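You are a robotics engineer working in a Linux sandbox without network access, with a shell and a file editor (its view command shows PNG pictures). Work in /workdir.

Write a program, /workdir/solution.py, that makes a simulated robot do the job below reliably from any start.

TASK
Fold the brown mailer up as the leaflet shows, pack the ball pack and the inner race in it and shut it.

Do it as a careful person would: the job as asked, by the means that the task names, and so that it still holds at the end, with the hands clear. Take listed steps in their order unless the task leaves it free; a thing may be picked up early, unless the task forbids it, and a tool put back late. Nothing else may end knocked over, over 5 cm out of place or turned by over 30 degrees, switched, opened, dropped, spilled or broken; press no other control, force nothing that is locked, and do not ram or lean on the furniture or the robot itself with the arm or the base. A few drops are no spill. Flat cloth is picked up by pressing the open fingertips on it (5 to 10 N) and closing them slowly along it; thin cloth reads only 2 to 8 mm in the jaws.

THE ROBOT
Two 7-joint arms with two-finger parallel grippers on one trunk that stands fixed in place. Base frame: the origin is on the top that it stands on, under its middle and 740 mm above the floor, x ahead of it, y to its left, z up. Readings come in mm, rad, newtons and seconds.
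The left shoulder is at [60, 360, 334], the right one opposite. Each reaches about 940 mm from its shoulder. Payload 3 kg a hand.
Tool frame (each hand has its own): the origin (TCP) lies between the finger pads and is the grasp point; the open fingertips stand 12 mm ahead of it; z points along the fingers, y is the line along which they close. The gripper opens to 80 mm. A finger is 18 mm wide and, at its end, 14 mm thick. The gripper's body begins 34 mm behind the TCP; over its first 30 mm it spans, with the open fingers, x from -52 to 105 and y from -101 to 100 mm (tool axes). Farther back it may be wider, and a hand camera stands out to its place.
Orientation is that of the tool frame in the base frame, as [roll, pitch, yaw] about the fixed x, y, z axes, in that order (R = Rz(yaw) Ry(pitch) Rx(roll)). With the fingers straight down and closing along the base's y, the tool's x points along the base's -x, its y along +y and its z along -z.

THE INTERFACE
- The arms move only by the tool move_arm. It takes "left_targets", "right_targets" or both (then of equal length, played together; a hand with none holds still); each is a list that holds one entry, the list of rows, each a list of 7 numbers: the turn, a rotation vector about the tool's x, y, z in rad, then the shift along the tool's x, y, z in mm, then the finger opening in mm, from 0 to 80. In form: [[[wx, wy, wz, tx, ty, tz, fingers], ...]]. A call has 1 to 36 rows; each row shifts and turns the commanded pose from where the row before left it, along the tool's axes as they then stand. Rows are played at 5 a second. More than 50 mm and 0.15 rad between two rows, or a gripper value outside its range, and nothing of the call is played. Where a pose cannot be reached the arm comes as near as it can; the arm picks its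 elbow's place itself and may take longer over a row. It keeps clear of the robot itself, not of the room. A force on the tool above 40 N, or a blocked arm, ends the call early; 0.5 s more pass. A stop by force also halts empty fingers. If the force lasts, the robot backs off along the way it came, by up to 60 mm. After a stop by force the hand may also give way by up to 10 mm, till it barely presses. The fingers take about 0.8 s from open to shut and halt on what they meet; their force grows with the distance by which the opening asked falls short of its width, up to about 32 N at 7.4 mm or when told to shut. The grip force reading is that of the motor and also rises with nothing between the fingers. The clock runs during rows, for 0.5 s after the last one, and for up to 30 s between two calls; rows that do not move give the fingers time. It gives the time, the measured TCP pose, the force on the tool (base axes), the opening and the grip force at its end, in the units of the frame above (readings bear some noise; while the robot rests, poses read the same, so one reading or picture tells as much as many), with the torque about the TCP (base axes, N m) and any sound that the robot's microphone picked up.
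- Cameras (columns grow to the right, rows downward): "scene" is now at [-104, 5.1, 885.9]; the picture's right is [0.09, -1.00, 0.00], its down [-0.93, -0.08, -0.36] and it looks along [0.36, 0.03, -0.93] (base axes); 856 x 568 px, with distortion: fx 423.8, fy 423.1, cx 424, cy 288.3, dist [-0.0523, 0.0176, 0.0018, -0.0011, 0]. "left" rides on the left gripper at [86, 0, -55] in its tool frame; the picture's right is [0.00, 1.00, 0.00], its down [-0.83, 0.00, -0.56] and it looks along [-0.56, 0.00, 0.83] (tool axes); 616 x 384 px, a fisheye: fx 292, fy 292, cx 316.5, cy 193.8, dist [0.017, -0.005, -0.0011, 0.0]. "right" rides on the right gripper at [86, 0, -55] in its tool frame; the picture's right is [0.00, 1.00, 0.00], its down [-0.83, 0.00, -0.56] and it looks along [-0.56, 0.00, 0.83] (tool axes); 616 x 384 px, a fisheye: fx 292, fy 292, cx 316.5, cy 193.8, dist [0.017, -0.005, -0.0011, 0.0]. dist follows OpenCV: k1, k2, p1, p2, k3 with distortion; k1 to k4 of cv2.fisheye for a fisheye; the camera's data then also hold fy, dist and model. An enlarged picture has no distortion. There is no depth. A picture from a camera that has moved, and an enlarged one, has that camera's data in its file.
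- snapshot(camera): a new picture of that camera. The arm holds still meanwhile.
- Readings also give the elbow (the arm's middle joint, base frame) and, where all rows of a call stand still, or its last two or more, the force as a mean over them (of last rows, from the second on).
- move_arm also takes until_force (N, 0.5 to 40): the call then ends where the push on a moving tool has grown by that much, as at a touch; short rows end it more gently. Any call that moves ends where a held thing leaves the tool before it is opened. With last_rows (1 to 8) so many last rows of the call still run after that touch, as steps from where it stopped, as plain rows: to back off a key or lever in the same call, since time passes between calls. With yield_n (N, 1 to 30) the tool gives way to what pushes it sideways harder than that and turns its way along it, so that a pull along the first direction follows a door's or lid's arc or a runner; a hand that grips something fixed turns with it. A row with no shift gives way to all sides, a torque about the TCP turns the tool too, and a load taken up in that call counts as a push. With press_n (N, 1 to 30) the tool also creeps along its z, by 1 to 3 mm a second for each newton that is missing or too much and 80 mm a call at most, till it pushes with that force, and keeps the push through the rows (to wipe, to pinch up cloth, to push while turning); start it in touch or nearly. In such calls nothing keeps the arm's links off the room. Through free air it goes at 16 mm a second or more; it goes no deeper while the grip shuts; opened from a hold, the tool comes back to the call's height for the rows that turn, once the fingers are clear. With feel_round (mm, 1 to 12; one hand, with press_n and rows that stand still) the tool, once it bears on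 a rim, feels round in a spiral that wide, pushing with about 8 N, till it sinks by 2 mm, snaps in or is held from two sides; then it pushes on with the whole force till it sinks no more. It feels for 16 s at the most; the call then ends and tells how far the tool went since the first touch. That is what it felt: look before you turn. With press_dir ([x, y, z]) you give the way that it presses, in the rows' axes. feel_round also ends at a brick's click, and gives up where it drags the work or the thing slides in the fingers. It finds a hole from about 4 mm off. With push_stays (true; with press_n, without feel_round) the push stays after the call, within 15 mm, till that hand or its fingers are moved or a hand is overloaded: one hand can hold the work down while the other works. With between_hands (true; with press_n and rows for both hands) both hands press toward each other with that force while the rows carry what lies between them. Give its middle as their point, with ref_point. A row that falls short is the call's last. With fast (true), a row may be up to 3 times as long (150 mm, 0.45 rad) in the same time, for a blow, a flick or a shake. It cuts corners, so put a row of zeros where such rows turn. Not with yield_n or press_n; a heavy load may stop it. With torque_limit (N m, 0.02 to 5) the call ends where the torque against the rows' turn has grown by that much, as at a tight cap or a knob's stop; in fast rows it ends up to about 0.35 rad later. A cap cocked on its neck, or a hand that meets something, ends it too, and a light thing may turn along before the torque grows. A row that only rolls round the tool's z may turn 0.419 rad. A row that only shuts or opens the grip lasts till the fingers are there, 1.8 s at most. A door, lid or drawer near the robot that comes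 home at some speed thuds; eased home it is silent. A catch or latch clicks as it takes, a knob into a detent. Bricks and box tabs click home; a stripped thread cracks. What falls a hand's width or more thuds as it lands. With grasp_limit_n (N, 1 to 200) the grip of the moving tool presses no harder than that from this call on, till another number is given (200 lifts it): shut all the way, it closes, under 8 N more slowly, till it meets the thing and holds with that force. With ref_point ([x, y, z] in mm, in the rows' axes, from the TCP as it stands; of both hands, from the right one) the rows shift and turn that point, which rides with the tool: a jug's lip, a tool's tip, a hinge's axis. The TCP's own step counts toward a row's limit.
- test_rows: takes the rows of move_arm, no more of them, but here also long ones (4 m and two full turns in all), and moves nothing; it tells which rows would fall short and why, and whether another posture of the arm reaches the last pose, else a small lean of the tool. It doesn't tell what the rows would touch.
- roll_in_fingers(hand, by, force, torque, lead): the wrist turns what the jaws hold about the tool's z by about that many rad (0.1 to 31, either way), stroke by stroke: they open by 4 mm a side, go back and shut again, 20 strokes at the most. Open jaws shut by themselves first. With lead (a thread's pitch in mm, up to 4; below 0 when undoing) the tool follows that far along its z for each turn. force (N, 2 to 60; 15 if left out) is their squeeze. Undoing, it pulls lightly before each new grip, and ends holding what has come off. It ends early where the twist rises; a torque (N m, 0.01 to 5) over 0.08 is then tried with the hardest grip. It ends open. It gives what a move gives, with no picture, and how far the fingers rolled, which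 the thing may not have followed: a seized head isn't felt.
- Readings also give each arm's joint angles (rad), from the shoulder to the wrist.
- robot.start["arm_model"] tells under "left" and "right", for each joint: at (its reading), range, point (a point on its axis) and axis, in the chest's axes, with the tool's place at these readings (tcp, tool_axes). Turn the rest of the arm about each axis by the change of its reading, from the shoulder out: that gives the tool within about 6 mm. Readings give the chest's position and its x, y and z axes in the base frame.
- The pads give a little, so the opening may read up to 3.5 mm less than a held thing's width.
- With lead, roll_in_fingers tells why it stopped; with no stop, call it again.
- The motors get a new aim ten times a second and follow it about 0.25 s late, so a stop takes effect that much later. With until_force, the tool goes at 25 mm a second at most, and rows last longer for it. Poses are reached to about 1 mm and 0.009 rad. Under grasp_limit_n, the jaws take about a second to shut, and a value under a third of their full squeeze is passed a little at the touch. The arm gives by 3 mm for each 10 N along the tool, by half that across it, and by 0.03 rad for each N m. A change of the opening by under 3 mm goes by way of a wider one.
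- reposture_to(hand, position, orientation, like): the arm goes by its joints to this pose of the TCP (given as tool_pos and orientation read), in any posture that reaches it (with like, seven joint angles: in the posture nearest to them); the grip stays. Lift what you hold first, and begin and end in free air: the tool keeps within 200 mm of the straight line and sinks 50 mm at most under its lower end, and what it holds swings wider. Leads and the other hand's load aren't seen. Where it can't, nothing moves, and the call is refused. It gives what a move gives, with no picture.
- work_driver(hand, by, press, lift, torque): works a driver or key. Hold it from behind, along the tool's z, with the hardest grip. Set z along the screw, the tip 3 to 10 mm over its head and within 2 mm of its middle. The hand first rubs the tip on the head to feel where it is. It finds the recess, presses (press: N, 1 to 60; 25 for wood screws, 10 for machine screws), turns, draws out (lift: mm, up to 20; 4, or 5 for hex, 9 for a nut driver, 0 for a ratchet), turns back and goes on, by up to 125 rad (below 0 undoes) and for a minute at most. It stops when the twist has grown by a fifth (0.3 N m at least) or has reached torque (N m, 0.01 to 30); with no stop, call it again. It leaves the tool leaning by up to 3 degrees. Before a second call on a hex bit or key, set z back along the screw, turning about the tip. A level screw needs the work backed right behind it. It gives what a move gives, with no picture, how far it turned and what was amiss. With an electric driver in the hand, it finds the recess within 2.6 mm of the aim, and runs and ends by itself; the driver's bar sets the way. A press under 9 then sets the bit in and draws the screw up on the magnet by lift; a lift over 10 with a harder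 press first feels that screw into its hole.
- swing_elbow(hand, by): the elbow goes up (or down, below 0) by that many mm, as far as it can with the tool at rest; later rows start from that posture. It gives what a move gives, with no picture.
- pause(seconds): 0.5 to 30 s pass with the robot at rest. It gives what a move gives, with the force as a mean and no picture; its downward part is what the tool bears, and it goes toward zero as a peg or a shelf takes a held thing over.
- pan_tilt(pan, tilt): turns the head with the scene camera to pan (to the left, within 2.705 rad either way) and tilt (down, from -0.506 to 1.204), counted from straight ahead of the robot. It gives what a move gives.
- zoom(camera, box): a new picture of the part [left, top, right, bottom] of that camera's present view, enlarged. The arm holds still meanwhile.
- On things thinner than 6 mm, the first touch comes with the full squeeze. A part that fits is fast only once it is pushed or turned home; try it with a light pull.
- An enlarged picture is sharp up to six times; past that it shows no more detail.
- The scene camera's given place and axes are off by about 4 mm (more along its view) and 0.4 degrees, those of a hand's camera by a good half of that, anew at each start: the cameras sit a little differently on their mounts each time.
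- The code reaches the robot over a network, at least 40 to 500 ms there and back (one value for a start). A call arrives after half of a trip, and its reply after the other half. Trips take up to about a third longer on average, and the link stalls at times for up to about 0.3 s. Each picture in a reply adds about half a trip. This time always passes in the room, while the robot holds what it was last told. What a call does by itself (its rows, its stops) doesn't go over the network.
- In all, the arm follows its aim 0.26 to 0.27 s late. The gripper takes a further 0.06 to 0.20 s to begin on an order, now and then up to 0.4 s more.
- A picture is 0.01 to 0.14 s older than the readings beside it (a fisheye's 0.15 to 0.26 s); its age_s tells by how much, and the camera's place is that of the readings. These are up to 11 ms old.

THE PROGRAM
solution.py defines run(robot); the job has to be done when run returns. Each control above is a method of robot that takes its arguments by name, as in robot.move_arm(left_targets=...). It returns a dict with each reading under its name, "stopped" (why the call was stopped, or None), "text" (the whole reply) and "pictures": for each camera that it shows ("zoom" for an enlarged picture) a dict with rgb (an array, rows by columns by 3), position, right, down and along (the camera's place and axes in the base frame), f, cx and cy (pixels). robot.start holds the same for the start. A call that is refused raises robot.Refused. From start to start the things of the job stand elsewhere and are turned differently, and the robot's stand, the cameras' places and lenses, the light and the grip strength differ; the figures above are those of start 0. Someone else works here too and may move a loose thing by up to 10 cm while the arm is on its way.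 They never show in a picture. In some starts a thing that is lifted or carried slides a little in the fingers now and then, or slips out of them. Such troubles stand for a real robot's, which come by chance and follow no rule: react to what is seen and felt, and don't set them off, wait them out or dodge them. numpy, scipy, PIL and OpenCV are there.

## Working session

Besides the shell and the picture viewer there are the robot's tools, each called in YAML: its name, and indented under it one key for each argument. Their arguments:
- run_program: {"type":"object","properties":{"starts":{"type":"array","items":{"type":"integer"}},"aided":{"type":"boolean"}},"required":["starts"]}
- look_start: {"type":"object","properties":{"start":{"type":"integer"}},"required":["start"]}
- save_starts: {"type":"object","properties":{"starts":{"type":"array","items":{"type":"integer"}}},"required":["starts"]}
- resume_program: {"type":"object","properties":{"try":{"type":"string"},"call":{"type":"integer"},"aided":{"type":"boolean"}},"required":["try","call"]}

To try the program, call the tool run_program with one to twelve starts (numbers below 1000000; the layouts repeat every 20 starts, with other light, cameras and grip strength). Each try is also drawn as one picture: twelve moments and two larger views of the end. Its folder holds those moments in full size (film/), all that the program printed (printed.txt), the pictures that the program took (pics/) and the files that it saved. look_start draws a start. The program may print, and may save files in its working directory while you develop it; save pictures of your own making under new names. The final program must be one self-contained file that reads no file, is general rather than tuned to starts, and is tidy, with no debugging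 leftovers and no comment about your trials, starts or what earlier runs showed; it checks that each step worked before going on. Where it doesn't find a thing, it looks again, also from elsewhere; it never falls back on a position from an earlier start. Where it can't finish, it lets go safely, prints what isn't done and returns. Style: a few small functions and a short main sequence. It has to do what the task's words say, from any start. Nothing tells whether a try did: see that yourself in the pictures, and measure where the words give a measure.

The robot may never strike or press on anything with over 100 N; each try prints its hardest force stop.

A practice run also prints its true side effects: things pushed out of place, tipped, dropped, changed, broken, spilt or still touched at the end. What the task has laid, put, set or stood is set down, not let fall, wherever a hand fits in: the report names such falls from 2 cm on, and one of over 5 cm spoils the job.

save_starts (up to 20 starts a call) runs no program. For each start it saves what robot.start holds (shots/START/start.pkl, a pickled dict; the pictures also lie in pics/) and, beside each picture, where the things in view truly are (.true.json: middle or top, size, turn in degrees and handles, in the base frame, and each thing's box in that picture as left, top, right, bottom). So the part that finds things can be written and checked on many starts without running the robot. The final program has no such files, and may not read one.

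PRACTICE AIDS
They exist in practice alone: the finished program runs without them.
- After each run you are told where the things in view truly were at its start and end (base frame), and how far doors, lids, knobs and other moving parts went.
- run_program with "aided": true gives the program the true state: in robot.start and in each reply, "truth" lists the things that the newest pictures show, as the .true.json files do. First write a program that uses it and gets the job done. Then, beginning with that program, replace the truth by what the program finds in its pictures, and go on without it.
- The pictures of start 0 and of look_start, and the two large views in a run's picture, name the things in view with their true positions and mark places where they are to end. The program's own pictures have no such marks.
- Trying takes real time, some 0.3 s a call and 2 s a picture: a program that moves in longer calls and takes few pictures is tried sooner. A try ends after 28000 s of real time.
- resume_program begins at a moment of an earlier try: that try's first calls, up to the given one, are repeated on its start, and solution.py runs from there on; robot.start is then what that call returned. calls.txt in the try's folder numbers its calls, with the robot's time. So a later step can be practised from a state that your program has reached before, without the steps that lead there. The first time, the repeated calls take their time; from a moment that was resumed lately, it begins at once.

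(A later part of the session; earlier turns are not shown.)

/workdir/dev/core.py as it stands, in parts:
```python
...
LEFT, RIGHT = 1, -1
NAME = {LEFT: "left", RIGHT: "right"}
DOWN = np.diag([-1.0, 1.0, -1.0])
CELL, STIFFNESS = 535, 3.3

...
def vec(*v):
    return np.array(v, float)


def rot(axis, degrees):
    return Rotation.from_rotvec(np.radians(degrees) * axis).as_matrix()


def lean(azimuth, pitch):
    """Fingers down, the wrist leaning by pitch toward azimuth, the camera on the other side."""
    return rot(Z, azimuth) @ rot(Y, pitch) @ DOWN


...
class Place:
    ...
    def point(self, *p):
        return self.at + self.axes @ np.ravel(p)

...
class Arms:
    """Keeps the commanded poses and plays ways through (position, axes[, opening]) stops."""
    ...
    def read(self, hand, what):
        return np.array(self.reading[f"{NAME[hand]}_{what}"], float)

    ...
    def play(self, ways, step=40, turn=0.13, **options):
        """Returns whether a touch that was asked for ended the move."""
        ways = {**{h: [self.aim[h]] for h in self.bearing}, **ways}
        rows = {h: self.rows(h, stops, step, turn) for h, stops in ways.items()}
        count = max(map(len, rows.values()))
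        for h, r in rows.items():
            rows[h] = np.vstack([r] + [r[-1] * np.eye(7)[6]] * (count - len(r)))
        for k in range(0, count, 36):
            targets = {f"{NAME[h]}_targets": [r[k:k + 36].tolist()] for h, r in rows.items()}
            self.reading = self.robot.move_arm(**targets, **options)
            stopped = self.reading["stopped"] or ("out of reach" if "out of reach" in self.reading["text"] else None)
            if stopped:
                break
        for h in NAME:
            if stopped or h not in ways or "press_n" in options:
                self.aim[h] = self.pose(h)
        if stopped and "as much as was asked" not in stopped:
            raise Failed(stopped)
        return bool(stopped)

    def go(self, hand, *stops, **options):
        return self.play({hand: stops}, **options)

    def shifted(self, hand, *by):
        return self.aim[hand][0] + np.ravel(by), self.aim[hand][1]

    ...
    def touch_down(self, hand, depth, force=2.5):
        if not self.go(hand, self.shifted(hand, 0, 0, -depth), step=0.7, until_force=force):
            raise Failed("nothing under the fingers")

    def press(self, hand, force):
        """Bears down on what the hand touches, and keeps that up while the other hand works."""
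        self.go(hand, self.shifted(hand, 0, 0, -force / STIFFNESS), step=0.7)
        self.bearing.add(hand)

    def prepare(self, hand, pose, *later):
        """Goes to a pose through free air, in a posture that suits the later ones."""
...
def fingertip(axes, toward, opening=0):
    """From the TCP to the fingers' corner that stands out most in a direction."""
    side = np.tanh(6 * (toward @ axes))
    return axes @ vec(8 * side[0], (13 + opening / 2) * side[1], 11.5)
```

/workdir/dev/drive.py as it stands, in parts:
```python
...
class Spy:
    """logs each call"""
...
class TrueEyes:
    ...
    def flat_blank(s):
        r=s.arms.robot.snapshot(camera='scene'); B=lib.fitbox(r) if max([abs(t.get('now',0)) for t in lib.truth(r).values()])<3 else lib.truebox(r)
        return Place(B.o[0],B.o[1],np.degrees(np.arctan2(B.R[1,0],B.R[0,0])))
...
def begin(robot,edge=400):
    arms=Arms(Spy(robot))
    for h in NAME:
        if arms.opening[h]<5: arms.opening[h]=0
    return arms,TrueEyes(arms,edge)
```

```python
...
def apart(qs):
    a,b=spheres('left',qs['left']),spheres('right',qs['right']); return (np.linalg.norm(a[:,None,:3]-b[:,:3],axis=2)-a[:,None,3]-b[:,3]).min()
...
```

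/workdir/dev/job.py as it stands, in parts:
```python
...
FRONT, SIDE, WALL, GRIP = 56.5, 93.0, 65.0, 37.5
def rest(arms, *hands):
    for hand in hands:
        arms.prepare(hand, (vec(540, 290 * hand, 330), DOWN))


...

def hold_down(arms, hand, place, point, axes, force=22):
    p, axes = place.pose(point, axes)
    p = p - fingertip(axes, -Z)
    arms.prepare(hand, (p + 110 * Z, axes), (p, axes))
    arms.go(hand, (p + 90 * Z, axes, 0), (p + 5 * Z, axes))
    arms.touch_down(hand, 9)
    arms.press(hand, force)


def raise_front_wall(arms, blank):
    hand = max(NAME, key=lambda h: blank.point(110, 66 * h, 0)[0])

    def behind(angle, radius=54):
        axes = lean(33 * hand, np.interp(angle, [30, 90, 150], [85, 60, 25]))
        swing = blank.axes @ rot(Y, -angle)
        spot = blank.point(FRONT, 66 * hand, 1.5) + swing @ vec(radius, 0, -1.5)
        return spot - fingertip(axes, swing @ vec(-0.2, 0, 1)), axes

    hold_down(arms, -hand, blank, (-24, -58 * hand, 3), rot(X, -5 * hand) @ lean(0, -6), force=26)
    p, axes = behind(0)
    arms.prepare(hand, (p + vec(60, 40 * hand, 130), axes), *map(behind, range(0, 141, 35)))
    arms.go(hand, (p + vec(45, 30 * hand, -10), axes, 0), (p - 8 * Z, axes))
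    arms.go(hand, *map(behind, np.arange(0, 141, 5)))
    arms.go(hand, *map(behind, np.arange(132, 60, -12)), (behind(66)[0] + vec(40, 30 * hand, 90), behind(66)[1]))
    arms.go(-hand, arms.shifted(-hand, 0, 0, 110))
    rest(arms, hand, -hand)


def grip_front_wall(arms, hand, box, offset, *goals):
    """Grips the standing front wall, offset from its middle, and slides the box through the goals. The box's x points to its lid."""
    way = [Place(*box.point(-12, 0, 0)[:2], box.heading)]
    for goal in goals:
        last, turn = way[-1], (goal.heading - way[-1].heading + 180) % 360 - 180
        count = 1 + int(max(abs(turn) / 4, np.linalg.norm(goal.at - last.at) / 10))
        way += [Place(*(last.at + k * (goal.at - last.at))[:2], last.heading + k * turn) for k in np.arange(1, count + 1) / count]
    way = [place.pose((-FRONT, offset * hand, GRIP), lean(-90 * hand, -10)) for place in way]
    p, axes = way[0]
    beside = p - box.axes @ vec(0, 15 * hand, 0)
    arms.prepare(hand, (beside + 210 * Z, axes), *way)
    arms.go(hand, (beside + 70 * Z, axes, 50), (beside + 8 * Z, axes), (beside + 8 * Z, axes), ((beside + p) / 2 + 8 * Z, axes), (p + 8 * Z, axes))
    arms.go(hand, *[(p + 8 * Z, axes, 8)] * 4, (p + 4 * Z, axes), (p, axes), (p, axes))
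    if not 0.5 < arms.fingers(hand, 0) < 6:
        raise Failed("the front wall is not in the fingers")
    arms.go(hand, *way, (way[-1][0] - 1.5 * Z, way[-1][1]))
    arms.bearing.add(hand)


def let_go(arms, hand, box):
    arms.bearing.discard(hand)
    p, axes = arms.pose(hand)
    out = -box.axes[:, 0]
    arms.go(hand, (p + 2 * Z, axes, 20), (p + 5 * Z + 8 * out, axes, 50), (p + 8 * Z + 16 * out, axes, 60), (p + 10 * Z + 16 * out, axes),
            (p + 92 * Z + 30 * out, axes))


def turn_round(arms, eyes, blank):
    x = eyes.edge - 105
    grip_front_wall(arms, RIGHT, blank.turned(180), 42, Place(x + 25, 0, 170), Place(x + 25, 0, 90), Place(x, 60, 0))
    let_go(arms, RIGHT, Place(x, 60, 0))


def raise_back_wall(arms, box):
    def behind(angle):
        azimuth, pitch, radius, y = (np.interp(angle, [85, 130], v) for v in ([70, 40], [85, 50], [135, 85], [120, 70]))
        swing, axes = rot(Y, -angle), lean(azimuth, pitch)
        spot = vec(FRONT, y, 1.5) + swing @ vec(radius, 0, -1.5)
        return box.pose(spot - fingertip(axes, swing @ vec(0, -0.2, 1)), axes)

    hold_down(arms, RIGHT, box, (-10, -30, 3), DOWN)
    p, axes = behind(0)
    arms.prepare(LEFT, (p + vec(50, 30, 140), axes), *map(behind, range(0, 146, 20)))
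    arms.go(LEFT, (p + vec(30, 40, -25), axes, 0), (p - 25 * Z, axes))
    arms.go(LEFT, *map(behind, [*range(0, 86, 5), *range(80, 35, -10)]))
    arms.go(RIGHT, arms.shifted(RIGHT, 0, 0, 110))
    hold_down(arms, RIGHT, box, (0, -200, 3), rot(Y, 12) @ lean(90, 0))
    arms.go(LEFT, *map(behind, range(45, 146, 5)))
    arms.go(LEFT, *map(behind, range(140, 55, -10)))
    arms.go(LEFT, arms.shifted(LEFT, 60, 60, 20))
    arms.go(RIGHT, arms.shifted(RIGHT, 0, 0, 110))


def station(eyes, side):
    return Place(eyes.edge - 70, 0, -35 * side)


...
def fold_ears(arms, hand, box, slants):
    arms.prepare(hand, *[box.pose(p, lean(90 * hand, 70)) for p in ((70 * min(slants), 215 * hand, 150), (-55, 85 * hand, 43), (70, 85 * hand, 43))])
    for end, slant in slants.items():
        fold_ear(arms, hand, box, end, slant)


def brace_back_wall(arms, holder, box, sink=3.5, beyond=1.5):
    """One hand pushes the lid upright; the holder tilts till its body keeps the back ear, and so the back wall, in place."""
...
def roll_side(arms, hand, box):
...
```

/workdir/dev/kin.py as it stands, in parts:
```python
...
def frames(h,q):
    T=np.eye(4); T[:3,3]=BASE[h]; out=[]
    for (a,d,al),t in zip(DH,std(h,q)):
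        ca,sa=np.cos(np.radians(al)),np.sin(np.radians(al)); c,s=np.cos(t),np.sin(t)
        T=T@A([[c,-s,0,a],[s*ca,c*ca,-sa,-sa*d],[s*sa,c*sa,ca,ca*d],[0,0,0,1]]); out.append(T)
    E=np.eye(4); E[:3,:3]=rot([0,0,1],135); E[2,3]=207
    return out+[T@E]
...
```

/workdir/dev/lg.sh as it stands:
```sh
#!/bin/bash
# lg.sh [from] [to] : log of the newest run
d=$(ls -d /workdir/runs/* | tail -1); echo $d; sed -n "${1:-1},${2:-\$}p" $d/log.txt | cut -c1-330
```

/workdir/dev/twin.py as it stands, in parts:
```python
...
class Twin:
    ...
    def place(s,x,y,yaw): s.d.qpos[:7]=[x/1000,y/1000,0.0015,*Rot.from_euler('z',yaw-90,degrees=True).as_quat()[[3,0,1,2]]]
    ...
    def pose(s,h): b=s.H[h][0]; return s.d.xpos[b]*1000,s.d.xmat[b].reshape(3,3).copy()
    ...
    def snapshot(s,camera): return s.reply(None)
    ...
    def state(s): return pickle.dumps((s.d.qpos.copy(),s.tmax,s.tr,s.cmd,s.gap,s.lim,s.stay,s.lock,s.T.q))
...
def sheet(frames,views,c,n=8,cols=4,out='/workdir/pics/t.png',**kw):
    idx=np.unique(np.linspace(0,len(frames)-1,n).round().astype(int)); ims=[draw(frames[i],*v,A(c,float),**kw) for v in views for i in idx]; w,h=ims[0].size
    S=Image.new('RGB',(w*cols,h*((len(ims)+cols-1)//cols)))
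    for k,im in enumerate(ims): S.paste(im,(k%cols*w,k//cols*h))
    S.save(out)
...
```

```bash
cd /workdir
python - <<'E'
s=open('dev/job.py').read()
s=s.replace("spot = blank.point(FRONT, 66 * hand, 1.5)","spot = blank.point(FRONT, 76 * hand, 1.5)")
s=s.replace("lean(0, -6), force=26)","lean(0, -6), force=20)")
s=s.replace("axes, force=22):","axes, force=18):")
s=s.replace("""    arms.go(-hand, arms.shifted(-hand, 0, 0, 110))
    rest(arms, hand, -hand)""","""    lift_off(arms, -hand)
    rest(arms, hand, -hand)""")
s=s.replace("arms.go(RIGHT, arms.shifted(RIGHT, 0, 0, 110))","lift_off(arms, RIGHT)")
s=s.replace("def raise_front_wall","""def lift_off(arms, hand):
    arms.bearing.discard(hand)
    arms.go(hand, arms.shifted(hand, 0, 0, 12), arms.shifted(hand, 0, 0, 115))


def raise_front_wall""")
open('dev/job.py','w').write(s)
s=open('dev/core.py').read()
s=s.replace("CELL, STIFFNESS = 535, 3.3","CELL, STIFFNESS = 535, 3.1")
s=s.replace("""if stopped or h not in ways or "press_n" in options:""","""if stopped or h not in ways:""")
open('dev/core.py','w').write(s)
E
cat > solution.py <<'E'
import sys; sys.path.insert(0,'/workdir/dev')
from drive import *
def run(robot):
    arms,eyes=begin(robot)
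    try:
        rest(arms,LEFT,RIGHT)
        raise_front_wall(arms,eyes.flat_blank()); turn_round(arms,eyes,eyes.flat_blank())
        raise_back_wall(arms,eyes.box())
        rest(arms,LEFT,RIGHT)
        box=station(eyes,LEFT); grip_front_wall(arms,RIGHT,eyes.box(),42,box); eyes.box()
        fold_ears(arms,LEFT,box,{1:24}); let_go(arms,RIGHT,box); rest(arms,LEFT,RIGHT)
        box=station(eyes,RIGHT); grip_front_wall(arms,LEFT,eyes.box(),84,box); eyes.box()
        fold_ears(arms,RIGHT,box,{-1:0,1:26}); eyes.box()
        arms.robot.chunk=8
        brace_back_wall(arms,LEFT,box); arms.robot.snapshot(camera='right')
        roll_side(arms,RIGHT,box); print(arms.reading['text'][:300])
        arms.robot.snapshot(camera='right')
        let_go(arms,LEFT,box); rest(arms,LEFT,RIGHT)
    except Failed as e: print('FAILED',e)
    eyes.box()
E
```

```text
(no output)
```

resume_program:
  try: "025_start0"
  call: 44
  aided: true

```text
start 0: the program ran to its end; ended at 146 s after 11 calls; force stops 1, the hardest at 40 N; side effects: parcel is still touched; parcel front is still touched; picture: runs/036_start0/film.png
truly, at the start (base frame, mm): brown mailer middle [230.0, -18.0, 2.0], turned 71.0 degrees; ball pack middle [259.0, 381.0, 10.0], turned 33.0 degrees; brown mailer inside top [226.0, -16.0, 3.0], turned 71.0 degrees; inner race middle [225.0, -296.0, 10.0], turned 119.0 degrees; brown mailer front wall middle [314.0, -46.0, 2.0], turned to 0.0 degrees (shut 90.0, open 0.0); brown mailer right front ear middle [350.0, 63.0, 2.0], turned to -0.0 degrees (shut 90.0, open 0.0); brown mailer left front ear middle [276.0, -155.0, 2.0], turned to -0.0 degrees (shut 90.0, open 0.0); brown mailer right inner wall middle [293.0, 169.0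, 2.0], turned to 0.0 degrees (shut 90.0, open 0.0); brown mailer right wall top middle [282.0, 136.0, 2.0], turned to 0.0 degrees (shut 90.0, open 0.0)
truly, at the end (base frame, mm): brown mailer middle [290.0, 16.0, 2.0], turned 96.0 degrees; ball pack middle [259.0, 381.0, 10.0], turned 33.0 degrees; brown mailer inside top [286.0, 16.0, 4.0], turned 96.0 degrees; inner race middle [225.0, -296.0, 10.0], turned 119.0 degrees; brown mailer right outer wall middle [277.0, 142.0, 2.0], turned to 0.1 degrees (shut 90.0, open 0.0); brown mailer left front ear middle [368.0, -91.0, 32.0], turned to 0.6 degrees (shut 90.0, open 0.0); brown mailer front wall middle [356.0, 23.0, 33.0], turned to 71.1 degrees (shut 90.0, open 0.0); brown mailer right front ear middle [344.0, 138.0, 32.0], turned to 0.0 degrees (shut 90.0, open 0.0); brown mailer right back ear middle [191.0, 122.0, 2.0], turned to 1.2 degrees (shut 90.0, open 0.0); brown mailer right wall top middle [273.0, 177.0, 2.0], turned to 0.0 degrees (shut 90.0, open 0.0); brown mailer back wall middle [202.0, 7.0, 2.0], turned to 0.6 degrees (shut 90.0, open 0.0); brown mailer left outer wall middle [304.0, -109.0, 2.0], turned to 0.0 degrees (shut 90.0, open 0.0); brown mailer right inner wall middle [269.0, 212.0, 2.0], turned to 0.0 degrees (shut 90.0, open 0.0); brown mailer left wall top middle [307.0, -145.0, 2.0], turned to 0.9 degrees (shut 90.0, open 0.0); brown mailer right lid wing middle [103.0, 103.0, 2.0], turned to 0.7 degrees (shut 90.0, open 0.0); brown mailer left inner wall middle [311.0, -180.0, 3.0], turned to 0.1 degrees (shut 90.0, open 0.0)
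truly, parts that move: brown mailer front wall turns from 90 (shut) to 0 (open) degrees: 0 at the start, 0 to 72.2 on the way, 71.1 at the end; brown mailer right front ear turns from 90 (shut) to 0 (open) degrees: -0 at the start, -0 to -0 on the way, 0 at the end; brown mailer left front ear turns from 90 (shut) to 0 (open) degrees: -0 at the start, -0 to 0.6 on the way, 0.6 at the end; brown mailer right inner wall turns from 90 (shut) to 0 (open) degrees: 0 at the start, 0 to 0 on the way, 0 at the end; brown mailer right wall top turns from 90 (shut) to 0 (open) degrees: 0 at the start, 0 to 0 on the way, 0 at the end; brown mailer left back ear turns from 90 (shut) to 0 (open) degrees: 0 at the start, 0 to 0 on the way, 0 at the end; brown mailer left wall top turns from 90 (shut) to 0 (open) degrees: 1.3 at the start, 0.9 to 1.3 on the way, 0.9 at the end; brown mailer left outer wall turns from 90 (shut) to 0 (open) degrees: -0 at the start, -0 to -0 on the way, 0 at the end
FAILED stopped in row 24 (left hand): the force on the tool passed its limit at 40 N (the readings are from after the stop); the commanded pose is now the measured one
```

```bash
cd /workdir; dev/lg.sh 6 | cut -c1-230
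```

```text
/workdir/runs/036_start0
6 132 move hold_down:48 l p[275.3,79.2,17.1] F[0,0,2] g0.1  stopped in row 6 (left hand): the force on the tool changed by as much as w |  @312,24,2 y105 t0
7 134 move hold_down:49 l p[275.1,79.1,15.9] F[-1,5,16] g0.1   |  @312,24,2 y105 t0
8 138 repo raise_front_:68 r p[514.1,-58.8,123.2] F[0,0,1] g0.0 [0.3,0.9,-0.0,1.5,0.9,2.0,0.5]  |  @312,24,2 y105 t0
9 140 move raise_front_:69 l p[275.2,79.0,15.9] F[0,3,16] g0.1  r p[454.0,-18.4,-15.2] F[-1,-1,0] g0.0   |  @312,24,2 y105 t0
10 145 move raise_front_:70 l p[273.9,77.6,17.3] F[-2,1,2] g0.1  r p[392.3,-30.4,60.7] F[1,0,-1] g0.0  stopped in row 24 (left hand): the force on the tool passed its limit at 40 | F72 @291,17,2 y97 t1
11 0 snap    | F71 @290,16,2 y96 t1
```

```bash
cd /workdir
cp dev/job.py dev/job_v1.py
python - <<'E'
s=open('dev/job.py').read()
a=s.index("def hold_down"); b=s.index("def lift_off")
s=s[:a]+'''def hold_down(arms, hand, place, point, pitch, force=18):
    """Bears on the base with both fingertips, 60 mm apart."""
    p, axes = place.pose(point, pitch)
    p = p - fingertip(axes, -Z)
    arms.prepare(hand, (p + 130 * Z, axes), (p, axes))
    arms.go(hand, (p + 100 * Z, axes, 60), (p + 5 * Z, axes))
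    arms.touch_down(hand, 9)
    arms.press(hand, force)


'''+s[b:]
a=s.index("def raise_front_wall"); b=s.index("def grip_front_wall")
s=s[:a]+'''def raise_front_wall(arms, blank):
    hand = max(NAME, key=lambda h: blank.point(110, 76 * h, 0)[0])

    def behind(angle, radius=54):
        axes = lean(33 * hand, np.interp(angle, [30, 110], [85, 55]))
        swing = blank.axes @ rot(Y, -angle)
        spot = blank.point(FRONT, 76 * hand, 1.5) + swing @ vec(radius, 0, -1.5)
        return spot - fingertip(axes, swing @ vec(-0.2, 0, 1)), axes

    hold_down(arms, -hand, blank, (-10, 40 * hand, 3), lean(0, -15))
    p, axes = behind(0)
    arms.prepare(hand, (p + vec(60, 40 * hand, 130), axes), *map(behind, range(0, 113, 28)))
    arms.go(hand, (p + vec(45, 30 * hand, -10), axes, 0), (p - 8 * Z, axes))
    arms.go(hand, *map(behind, range(0, 113, 4)))
    arms.go(hand, *map(behind, range(104, 40, -8)), (behind(48)[0] + vec(50, 30 * hand, 20), behind(48)[1]))
    lift_off(arms, -hand)
    arms.go(hand, arms.shifted(hand, 0, 0, 110))
    rest(arms, hand, -hand)


'''+s[b:]
a=s.index("def raise_back_wall"); b=s.index("def station")
s=s[:a]+'''def raise_back_wall(arms, box):
    def behind(angle):
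        swing, axes = rot(Y, -angle), lean(70, 85)
        spot = vec(FRONT, 120, 1.5) + swing @ vec(135, 0, -1.5)
        return box.pose(spot - fingertip(axes, swing @ vec(0, -0.2, 1)), axes)

    hold_down(arms, RIGHT, box, (-20, 10, 3), lean(0, -10))
    p, axes = behind(0)
    arms.prepare(LEFT, (p + vec(50, 30, 140), axes), *map(behind, range(0, 111, 22)))
    arms.go(LEFT, (p + vec(30, 40, -25), axes, 0), (p - 25 * Z, axes))
    arms.go(LEFT, *map(behind, range(0, 111, 5)))
    arms.go(LEFT, *map(behind, range(104, 35, -6)))
    arms.go(LEFT, arms.shifted(LEFT, 30, 70, 0), arms.shifted(LEFT, 30, 90, 110))
    lift_off(arms, RIGHT)


'''+s[b:]
open('dev/job.py','w').write(s)
E
cd dev; cat > t4.py <<'E'
from drive import *
import twin,time,sys
if os.path.exists('log.txt'): os.remove('log.txt')
T=twin.Twin(335,10,90+float(sys.argv[1]),400); T.film=True
arms=Arms(Spy(T)); eyes=TrueEyes(arms)
try:
    rest(arms,LEFT,RIGHT)
    raise_front_wall(arms,eyes.flat_blank()); twin.sheet(T.frames[30:],[(-60,25)],[380,0,60],n=12,sc=0.7,out='/workdir/pics/t0.png')
    turn_round(arms,eyes,eyes.flat_blank()); T.frames=[]
    raise_back_wall(arms,eyes.box()); rest(arms,LEFT,RIGHT)
except Failed as e: print('FAILED',e)
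open('/tmp/s4.pkl','wb').write(T.state())
twin.sheet(T.frames,[(60,25)],[330,60,80],n=12,sc=0.7)
E
time python t4.py 12; cat log.txt | cut -c1-250
```

```text
  [arm] raise_fron:67/hold_down:48 {'l q7': -6} {'l': [0.9, 0.5, -0.0, 2.4, -1.0, 0.3, 2.0]}
  [arm] raise_fron:67/hold_down:49 {'l q7': -8} {'l': [0.9, 0.5, -0.0, 2.4, -1.0, 0.3, 2.1]}
  [arm] raise_fron:67/hold_down:50 {'l q7': -10} {'l': [0.9, 0.5, -0.0, 2.4, -1.0, 0.3, 2.1]}
  [arm] raise_fron:70 {'l q7': -10} {'l': [0.9, 0.5, -0.0, 2.4, -1.0, 0.3, 2.1]}
  [arm] raise_fron:71 {'l q7': -10} {'l': [0.9, 0.5, -0.0, 2.4, -1.0, 0.3, 2.1]}
  [arm] raise_fron:72 {'l q7': -10} {'l': [0.9, 0.5, -0.0, 2.4, -1.0, 0.3, 2.1]}
  [arm] raise_fron:73/lift_off:55 {'l q7': -5} {'l': [0.8, 0.2, 0.2, 2.5, -0.6, 0.5, 1.7]}
  [arm] turn_round:107/grip_front:88 {'r q7': 13, 'astray': 90} {'r': [-0.4, 0.6, 1.4, 2.1, -0.7, 1.2, -3.5]}
  [hits] turn_round:107/grip_front:93 {('front wall/0', 'Hright body'): 26.3}
  [hits] turn_round:107/grip_front:93 {('front wall/0', 'Hright body'): 33.8}
  [hits] turn_round:108/let_go:101 {('front wall/0', 'Hright body'): 37.3}
  [arm] turn_round:108/let_go:101 {'r mast': 2} {'r': [0.1, -0.0, 1.1, 2.8, 0.4, 0.2, -0.7]}
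  [arm] raise_back:117/hold_down:47 {'r mast': 5} {'r': [0.4, 0.2, 0.7, 2.5, -0.5, 0.5, 1.5]}
  [arm] raise_back:117/hold_down:48 {'r q7': 12} {'r': [0.6, 0.5, 0.4, 2.3, -1.1, 0.4, 1.9]}
  [arm] raise_back:117/hold_down:49 {'r q7': 10} {'r': [0.6, 0.6, 0.4, 2.3, -1.1, 0.4, 1.9]}
  [arm] raise_back:117/hold_down:50 {'r q7': 8} {'r': [0.6, 0.6, 0.4, 2.3, -1.1, 0.4, 2.0]}
  [arm] raise_back:120 {'r q7': 8} {'r': [0.6, 0.6, 0.4, 2.3, -1.1, 0.4, 2.0]}
  [hits] raise_back:121 {('tuck/0', 'Hright link7'): 51.6}
  [arm] raise_back:121 {'r q7': 8} {'r': [0.6, 0.6, 0.4, 2.3, -1.1, 0.4, 2.0]}
  [hits] raise_back:122 {('tuck/0', 'Hright link7'): 52.3}
  [arm] raise_back:122 {'r q7': 8} {'r': [0.6, 0.6, 0.4, 2.3, -1.1, 0.4, 2.0]}
  [arm] raise_back:123 {'r q7': 8, 'l wall': -19} {'l': [-0.0, 0.5, -0.2, 2.0, 1.1, 1.9, 0.4], 'r': [0.6, 0.6, 0.4, 2.3, -1.1, 0.4, 2.0]}
  [arm] raise_back:124/lift_off:55 {'r q7': 13} {'r': [0.4, 0.2, 0.6, 2.4, -0.7, 0.5, 1.6]}
  [arm] rest:8 {'l wall': -6} {'l': [0.9, -0.3, -0.8, 2.3, -0.2, 1.1, 0.3]}
  [arm] rest:8 {'astray': 71} {}
1 0 repo rest:8 l p[540.0,289.9,330.0] F[0,0,0] g80.0 [0.1,-0.2,-0.0,2.3,-0.0,1.0,0.1]  |  @335,10,2 y102 t0
2 1 repo rest:8 r p[540.0,-290.0,330.0] F[0,0,0] g80.0 [0.1,-0.2,-0.0,2.3,-0.0,1.0,0.1]  |  @335,10,2 y102 t0
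3 1 snap    |  @335,10,2 y102 t0
4 1 repo hold_down:47 l p[337.6,-30.4,146.0] F[0,0,0] g80.0 [0.8,0.1,0.1,2.5,-0.6,0.5,1.7]  |  @335,10,2 y102 t0
5 2 move hold_down:48 l p[337.5,-30.4,21.0] F[0,0,0] g60.0   |  @335,10,2 y102 t0
6 4 move hold_down:49 l p[337.5,-30.4,16.6] F[0,0,0] g60.0  changed by as much as was asked |  @335,10,2 y102 t0
7 6 move hold_down:50 l p[337.4,-30.4,16.5] F[4,1,20] g60.0   |  @335,10,2 y102 t0
8 7 repo raise_front_:69 r p[533.9,-80.5,123.1] F[0,0,0] g80.0 [0.2,1.0,-0.0,1.4,0.9,2.0,0.6]  |  @335,10,2 y102 t0
9 8 move raise_front_:70 l p[337.3,-30.4,16.5] F[3,1,20] g60.0  r p[474.0,-40.5,-15.0] F[0,0,0] g-0.0   |  @335,10,2 y102 t0
10 15 move raise_front_:71 l p[337.0,-30.5,16.5] F[1,0,20] g60.0  r p[400.9,-49.3,62.9] F[2,0,1] g-0.0   | F112 @335,10,2 y102 t0
11 17 move raise_front_:72 l p[336.9,-30.5,16.5] F[1,0,20] g60.0  r p[510.4,-71.0,55.1] F[0,0,0] g-0.0   | F59 @335,10,2 y102 t0
12 19 move lift_off:55 l p[337.5,-30.4,125.7] F[0,0,0] g60.0   | F59 @335,10,2 y102 t0
13 20 move raise_front_:74 r p[510.4,-71.0,165.1] F[0,0,0] g-0.0   | F59 @335,10,2 y102 t0
14 20 repo rest:8 r p[540.0,-290.0,330.0] F[0,0,0] g0.0 [0.1,-0.2,-0.0,2.3,-0.0,1.0,0.1]  | F59 @335,10,2 y102 t0
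15 20 repo rest:8 l p[540.0,289.9,330.0] F[0,0,0] g60.0 [0.1,-0.2,-0.0,2.3,-0.0,1.0,0.1]  | F59 @335,10,2 y102 t0
16 20 snap    | F59 @335,10,2 y102 t0
17 20 repo grip_front_w:88 r p[396.2,50.6,247.5] F[0,0,0] g-0.0 [-0.4,0.6,1.4,2.1,-0.7,1.2,-3.5]  | F59 @335,10,2 y102 t0
18 23 move grip_front_w:89 r p[393.2,65.3,45.5] F[0,0,0] g50.0   | F59 @335,10,2 y102 t0
19 25 move grip_front_w:90 r p[392.9,65.4,38.9] F[-1,0,5] g9.4   | F70 @331,13,2 y99 t0
20 26 move grip_front_w:91 r p[393.2,65.4,37.9] F[0,0,1] g2.9   | F90 @346,13,2 y102 t0
21 34 move grip_front_w:93 r p[317.8,-49.3,37.9] F[0,0,1] g2.9   | F90 @311,21,2 y329 t1
22 37 move grip_front_w:93 r p[238.3,18.1,37.3] F[-1,1,4] g2.9   | F90 @295,61,2 y270 t0
23 39 move let_go:101 r p[208.3,18.1,129.3] F[0,0,0] g60.0   | F59 @313,61,2 y270 t0
24 39 snap    | F59 @313,61,2 y270 t0
25 40 repo hold_down:47 r p[296.8,70.8,145.4] F[0,0,0] g60.0 [0.4,0.2,0.7,2.5,-0.5,0.5,1.5]  | F59 @313,61,2 y270 t0
26 41 move hold_down:48 r p[296.9,70.9,20.4] F[0,0,0] g60.0   | F59 @313,61,2 y270 t0
27 43 move hold_down:49 r p[296.9,70.9,16.2] F[0,0,0] g60.0  changed by as much as was asked | F59 @313,61,2 y270 t0
28 45 move hold_down:50 r p[296.8,70.9,16.1] F[3,0,20] g60.0   | F59 @313,61,2 y270 t0
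29 45 repo raise_back_w:119 l p[552.8,225.4,133.1] F[0,0,0] g60.0 [0.0,0.7,-0.2,1.9,1.2,1.8,0.4]  | F59 @313,61,2 y270 t0
30 47 move raise_back_w:120 l p[502.8,195.5,-32.0] F[0,0,0] g0.0  r p[296.7,70.9,16.1] F[2,0,20] g60.0   | F59 @313,61,2 y270 t0
31 52 move raise_back_w:121 l p[340.2,187.1,137.5] F[4,0,1] g-0.0  r p[296.3,70.9,16.1] F[0,0,20] g60.0   | F59 B106 T-4 lw13 @313,61,2 y270 t0
32 55 move raise_back_w:122 l p[492.0,189.2,76.5] F[0,0,0] g-0.0  r p[296.4,70.9,16.1] F[0,0,19] g60.0   | F59 B51 @313,61,2 y270 t0
33 57 move raise_back_w:123 l p[522.0,279.2,186.5] F[0,0,0] g0.0  r p[296.4,70.9,16.1] F[0,0,19] g60.0   | F59 B51 @313,61,2 y270 t0
34 58 move lift_off:55 r p[296.9,70.9,125.3] F[0,0,0] g60.0   | F59 B51 @313,61,2 y270 t0
35 58 repo rest:8 l p[540.0,289.9,330.0] F[0,0,0] g0.0 [0.9,-0.3,-0.8,2.3,-0.2,1.1,0.3]  | F59 B51 @313,61,2 y270 t0
36 59 repo rest:8 r p[540.0,-290.0,330.0] F[0,0,0] g60.0 [0.1,-0.2,-0.0,2.3,-0.0,1.0,0.1]  | F59 B51 @313,61,2 y270 t0
real	1m23.668s
user	1m22.961s
sys	0m0.412s
```

```bash
cd /workdir; ls; ls dev runs
```

```text
dev
pics
runs
shots
solution.py
start0
dev:
__pycache__
core.py
drive.py
fitik.py
g1.py
g2.py
ghost.py
hand.pkl
job.py
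job_v1.py
kin.py
lg.sh
lib.py
log.txt
mont.py
ortho.py
post.py
r1.py
starts.py
t1.py
t2.py
t3.py
t4.py
twin.py

runs:
002_start11
003_start11
004_start11
005_start10
006_start10
007_start10
008_start10
009_start10
010_start10
011_start10
012_start10
013_start10
014_start10
014_start14
015_start14
016_start14
017_start10
018_start10
018_start14
018_start30
019_start10
019_start14
020_start10
020_start30
020_start50
021_start0
022_start0
023_start0
024_start0
025_start0
026_start0
027_start0
027_start10
028_start10
029_start0
030_start0
031_start0
032_start0
033_start0
034_start0
035_start0
036_start0
```

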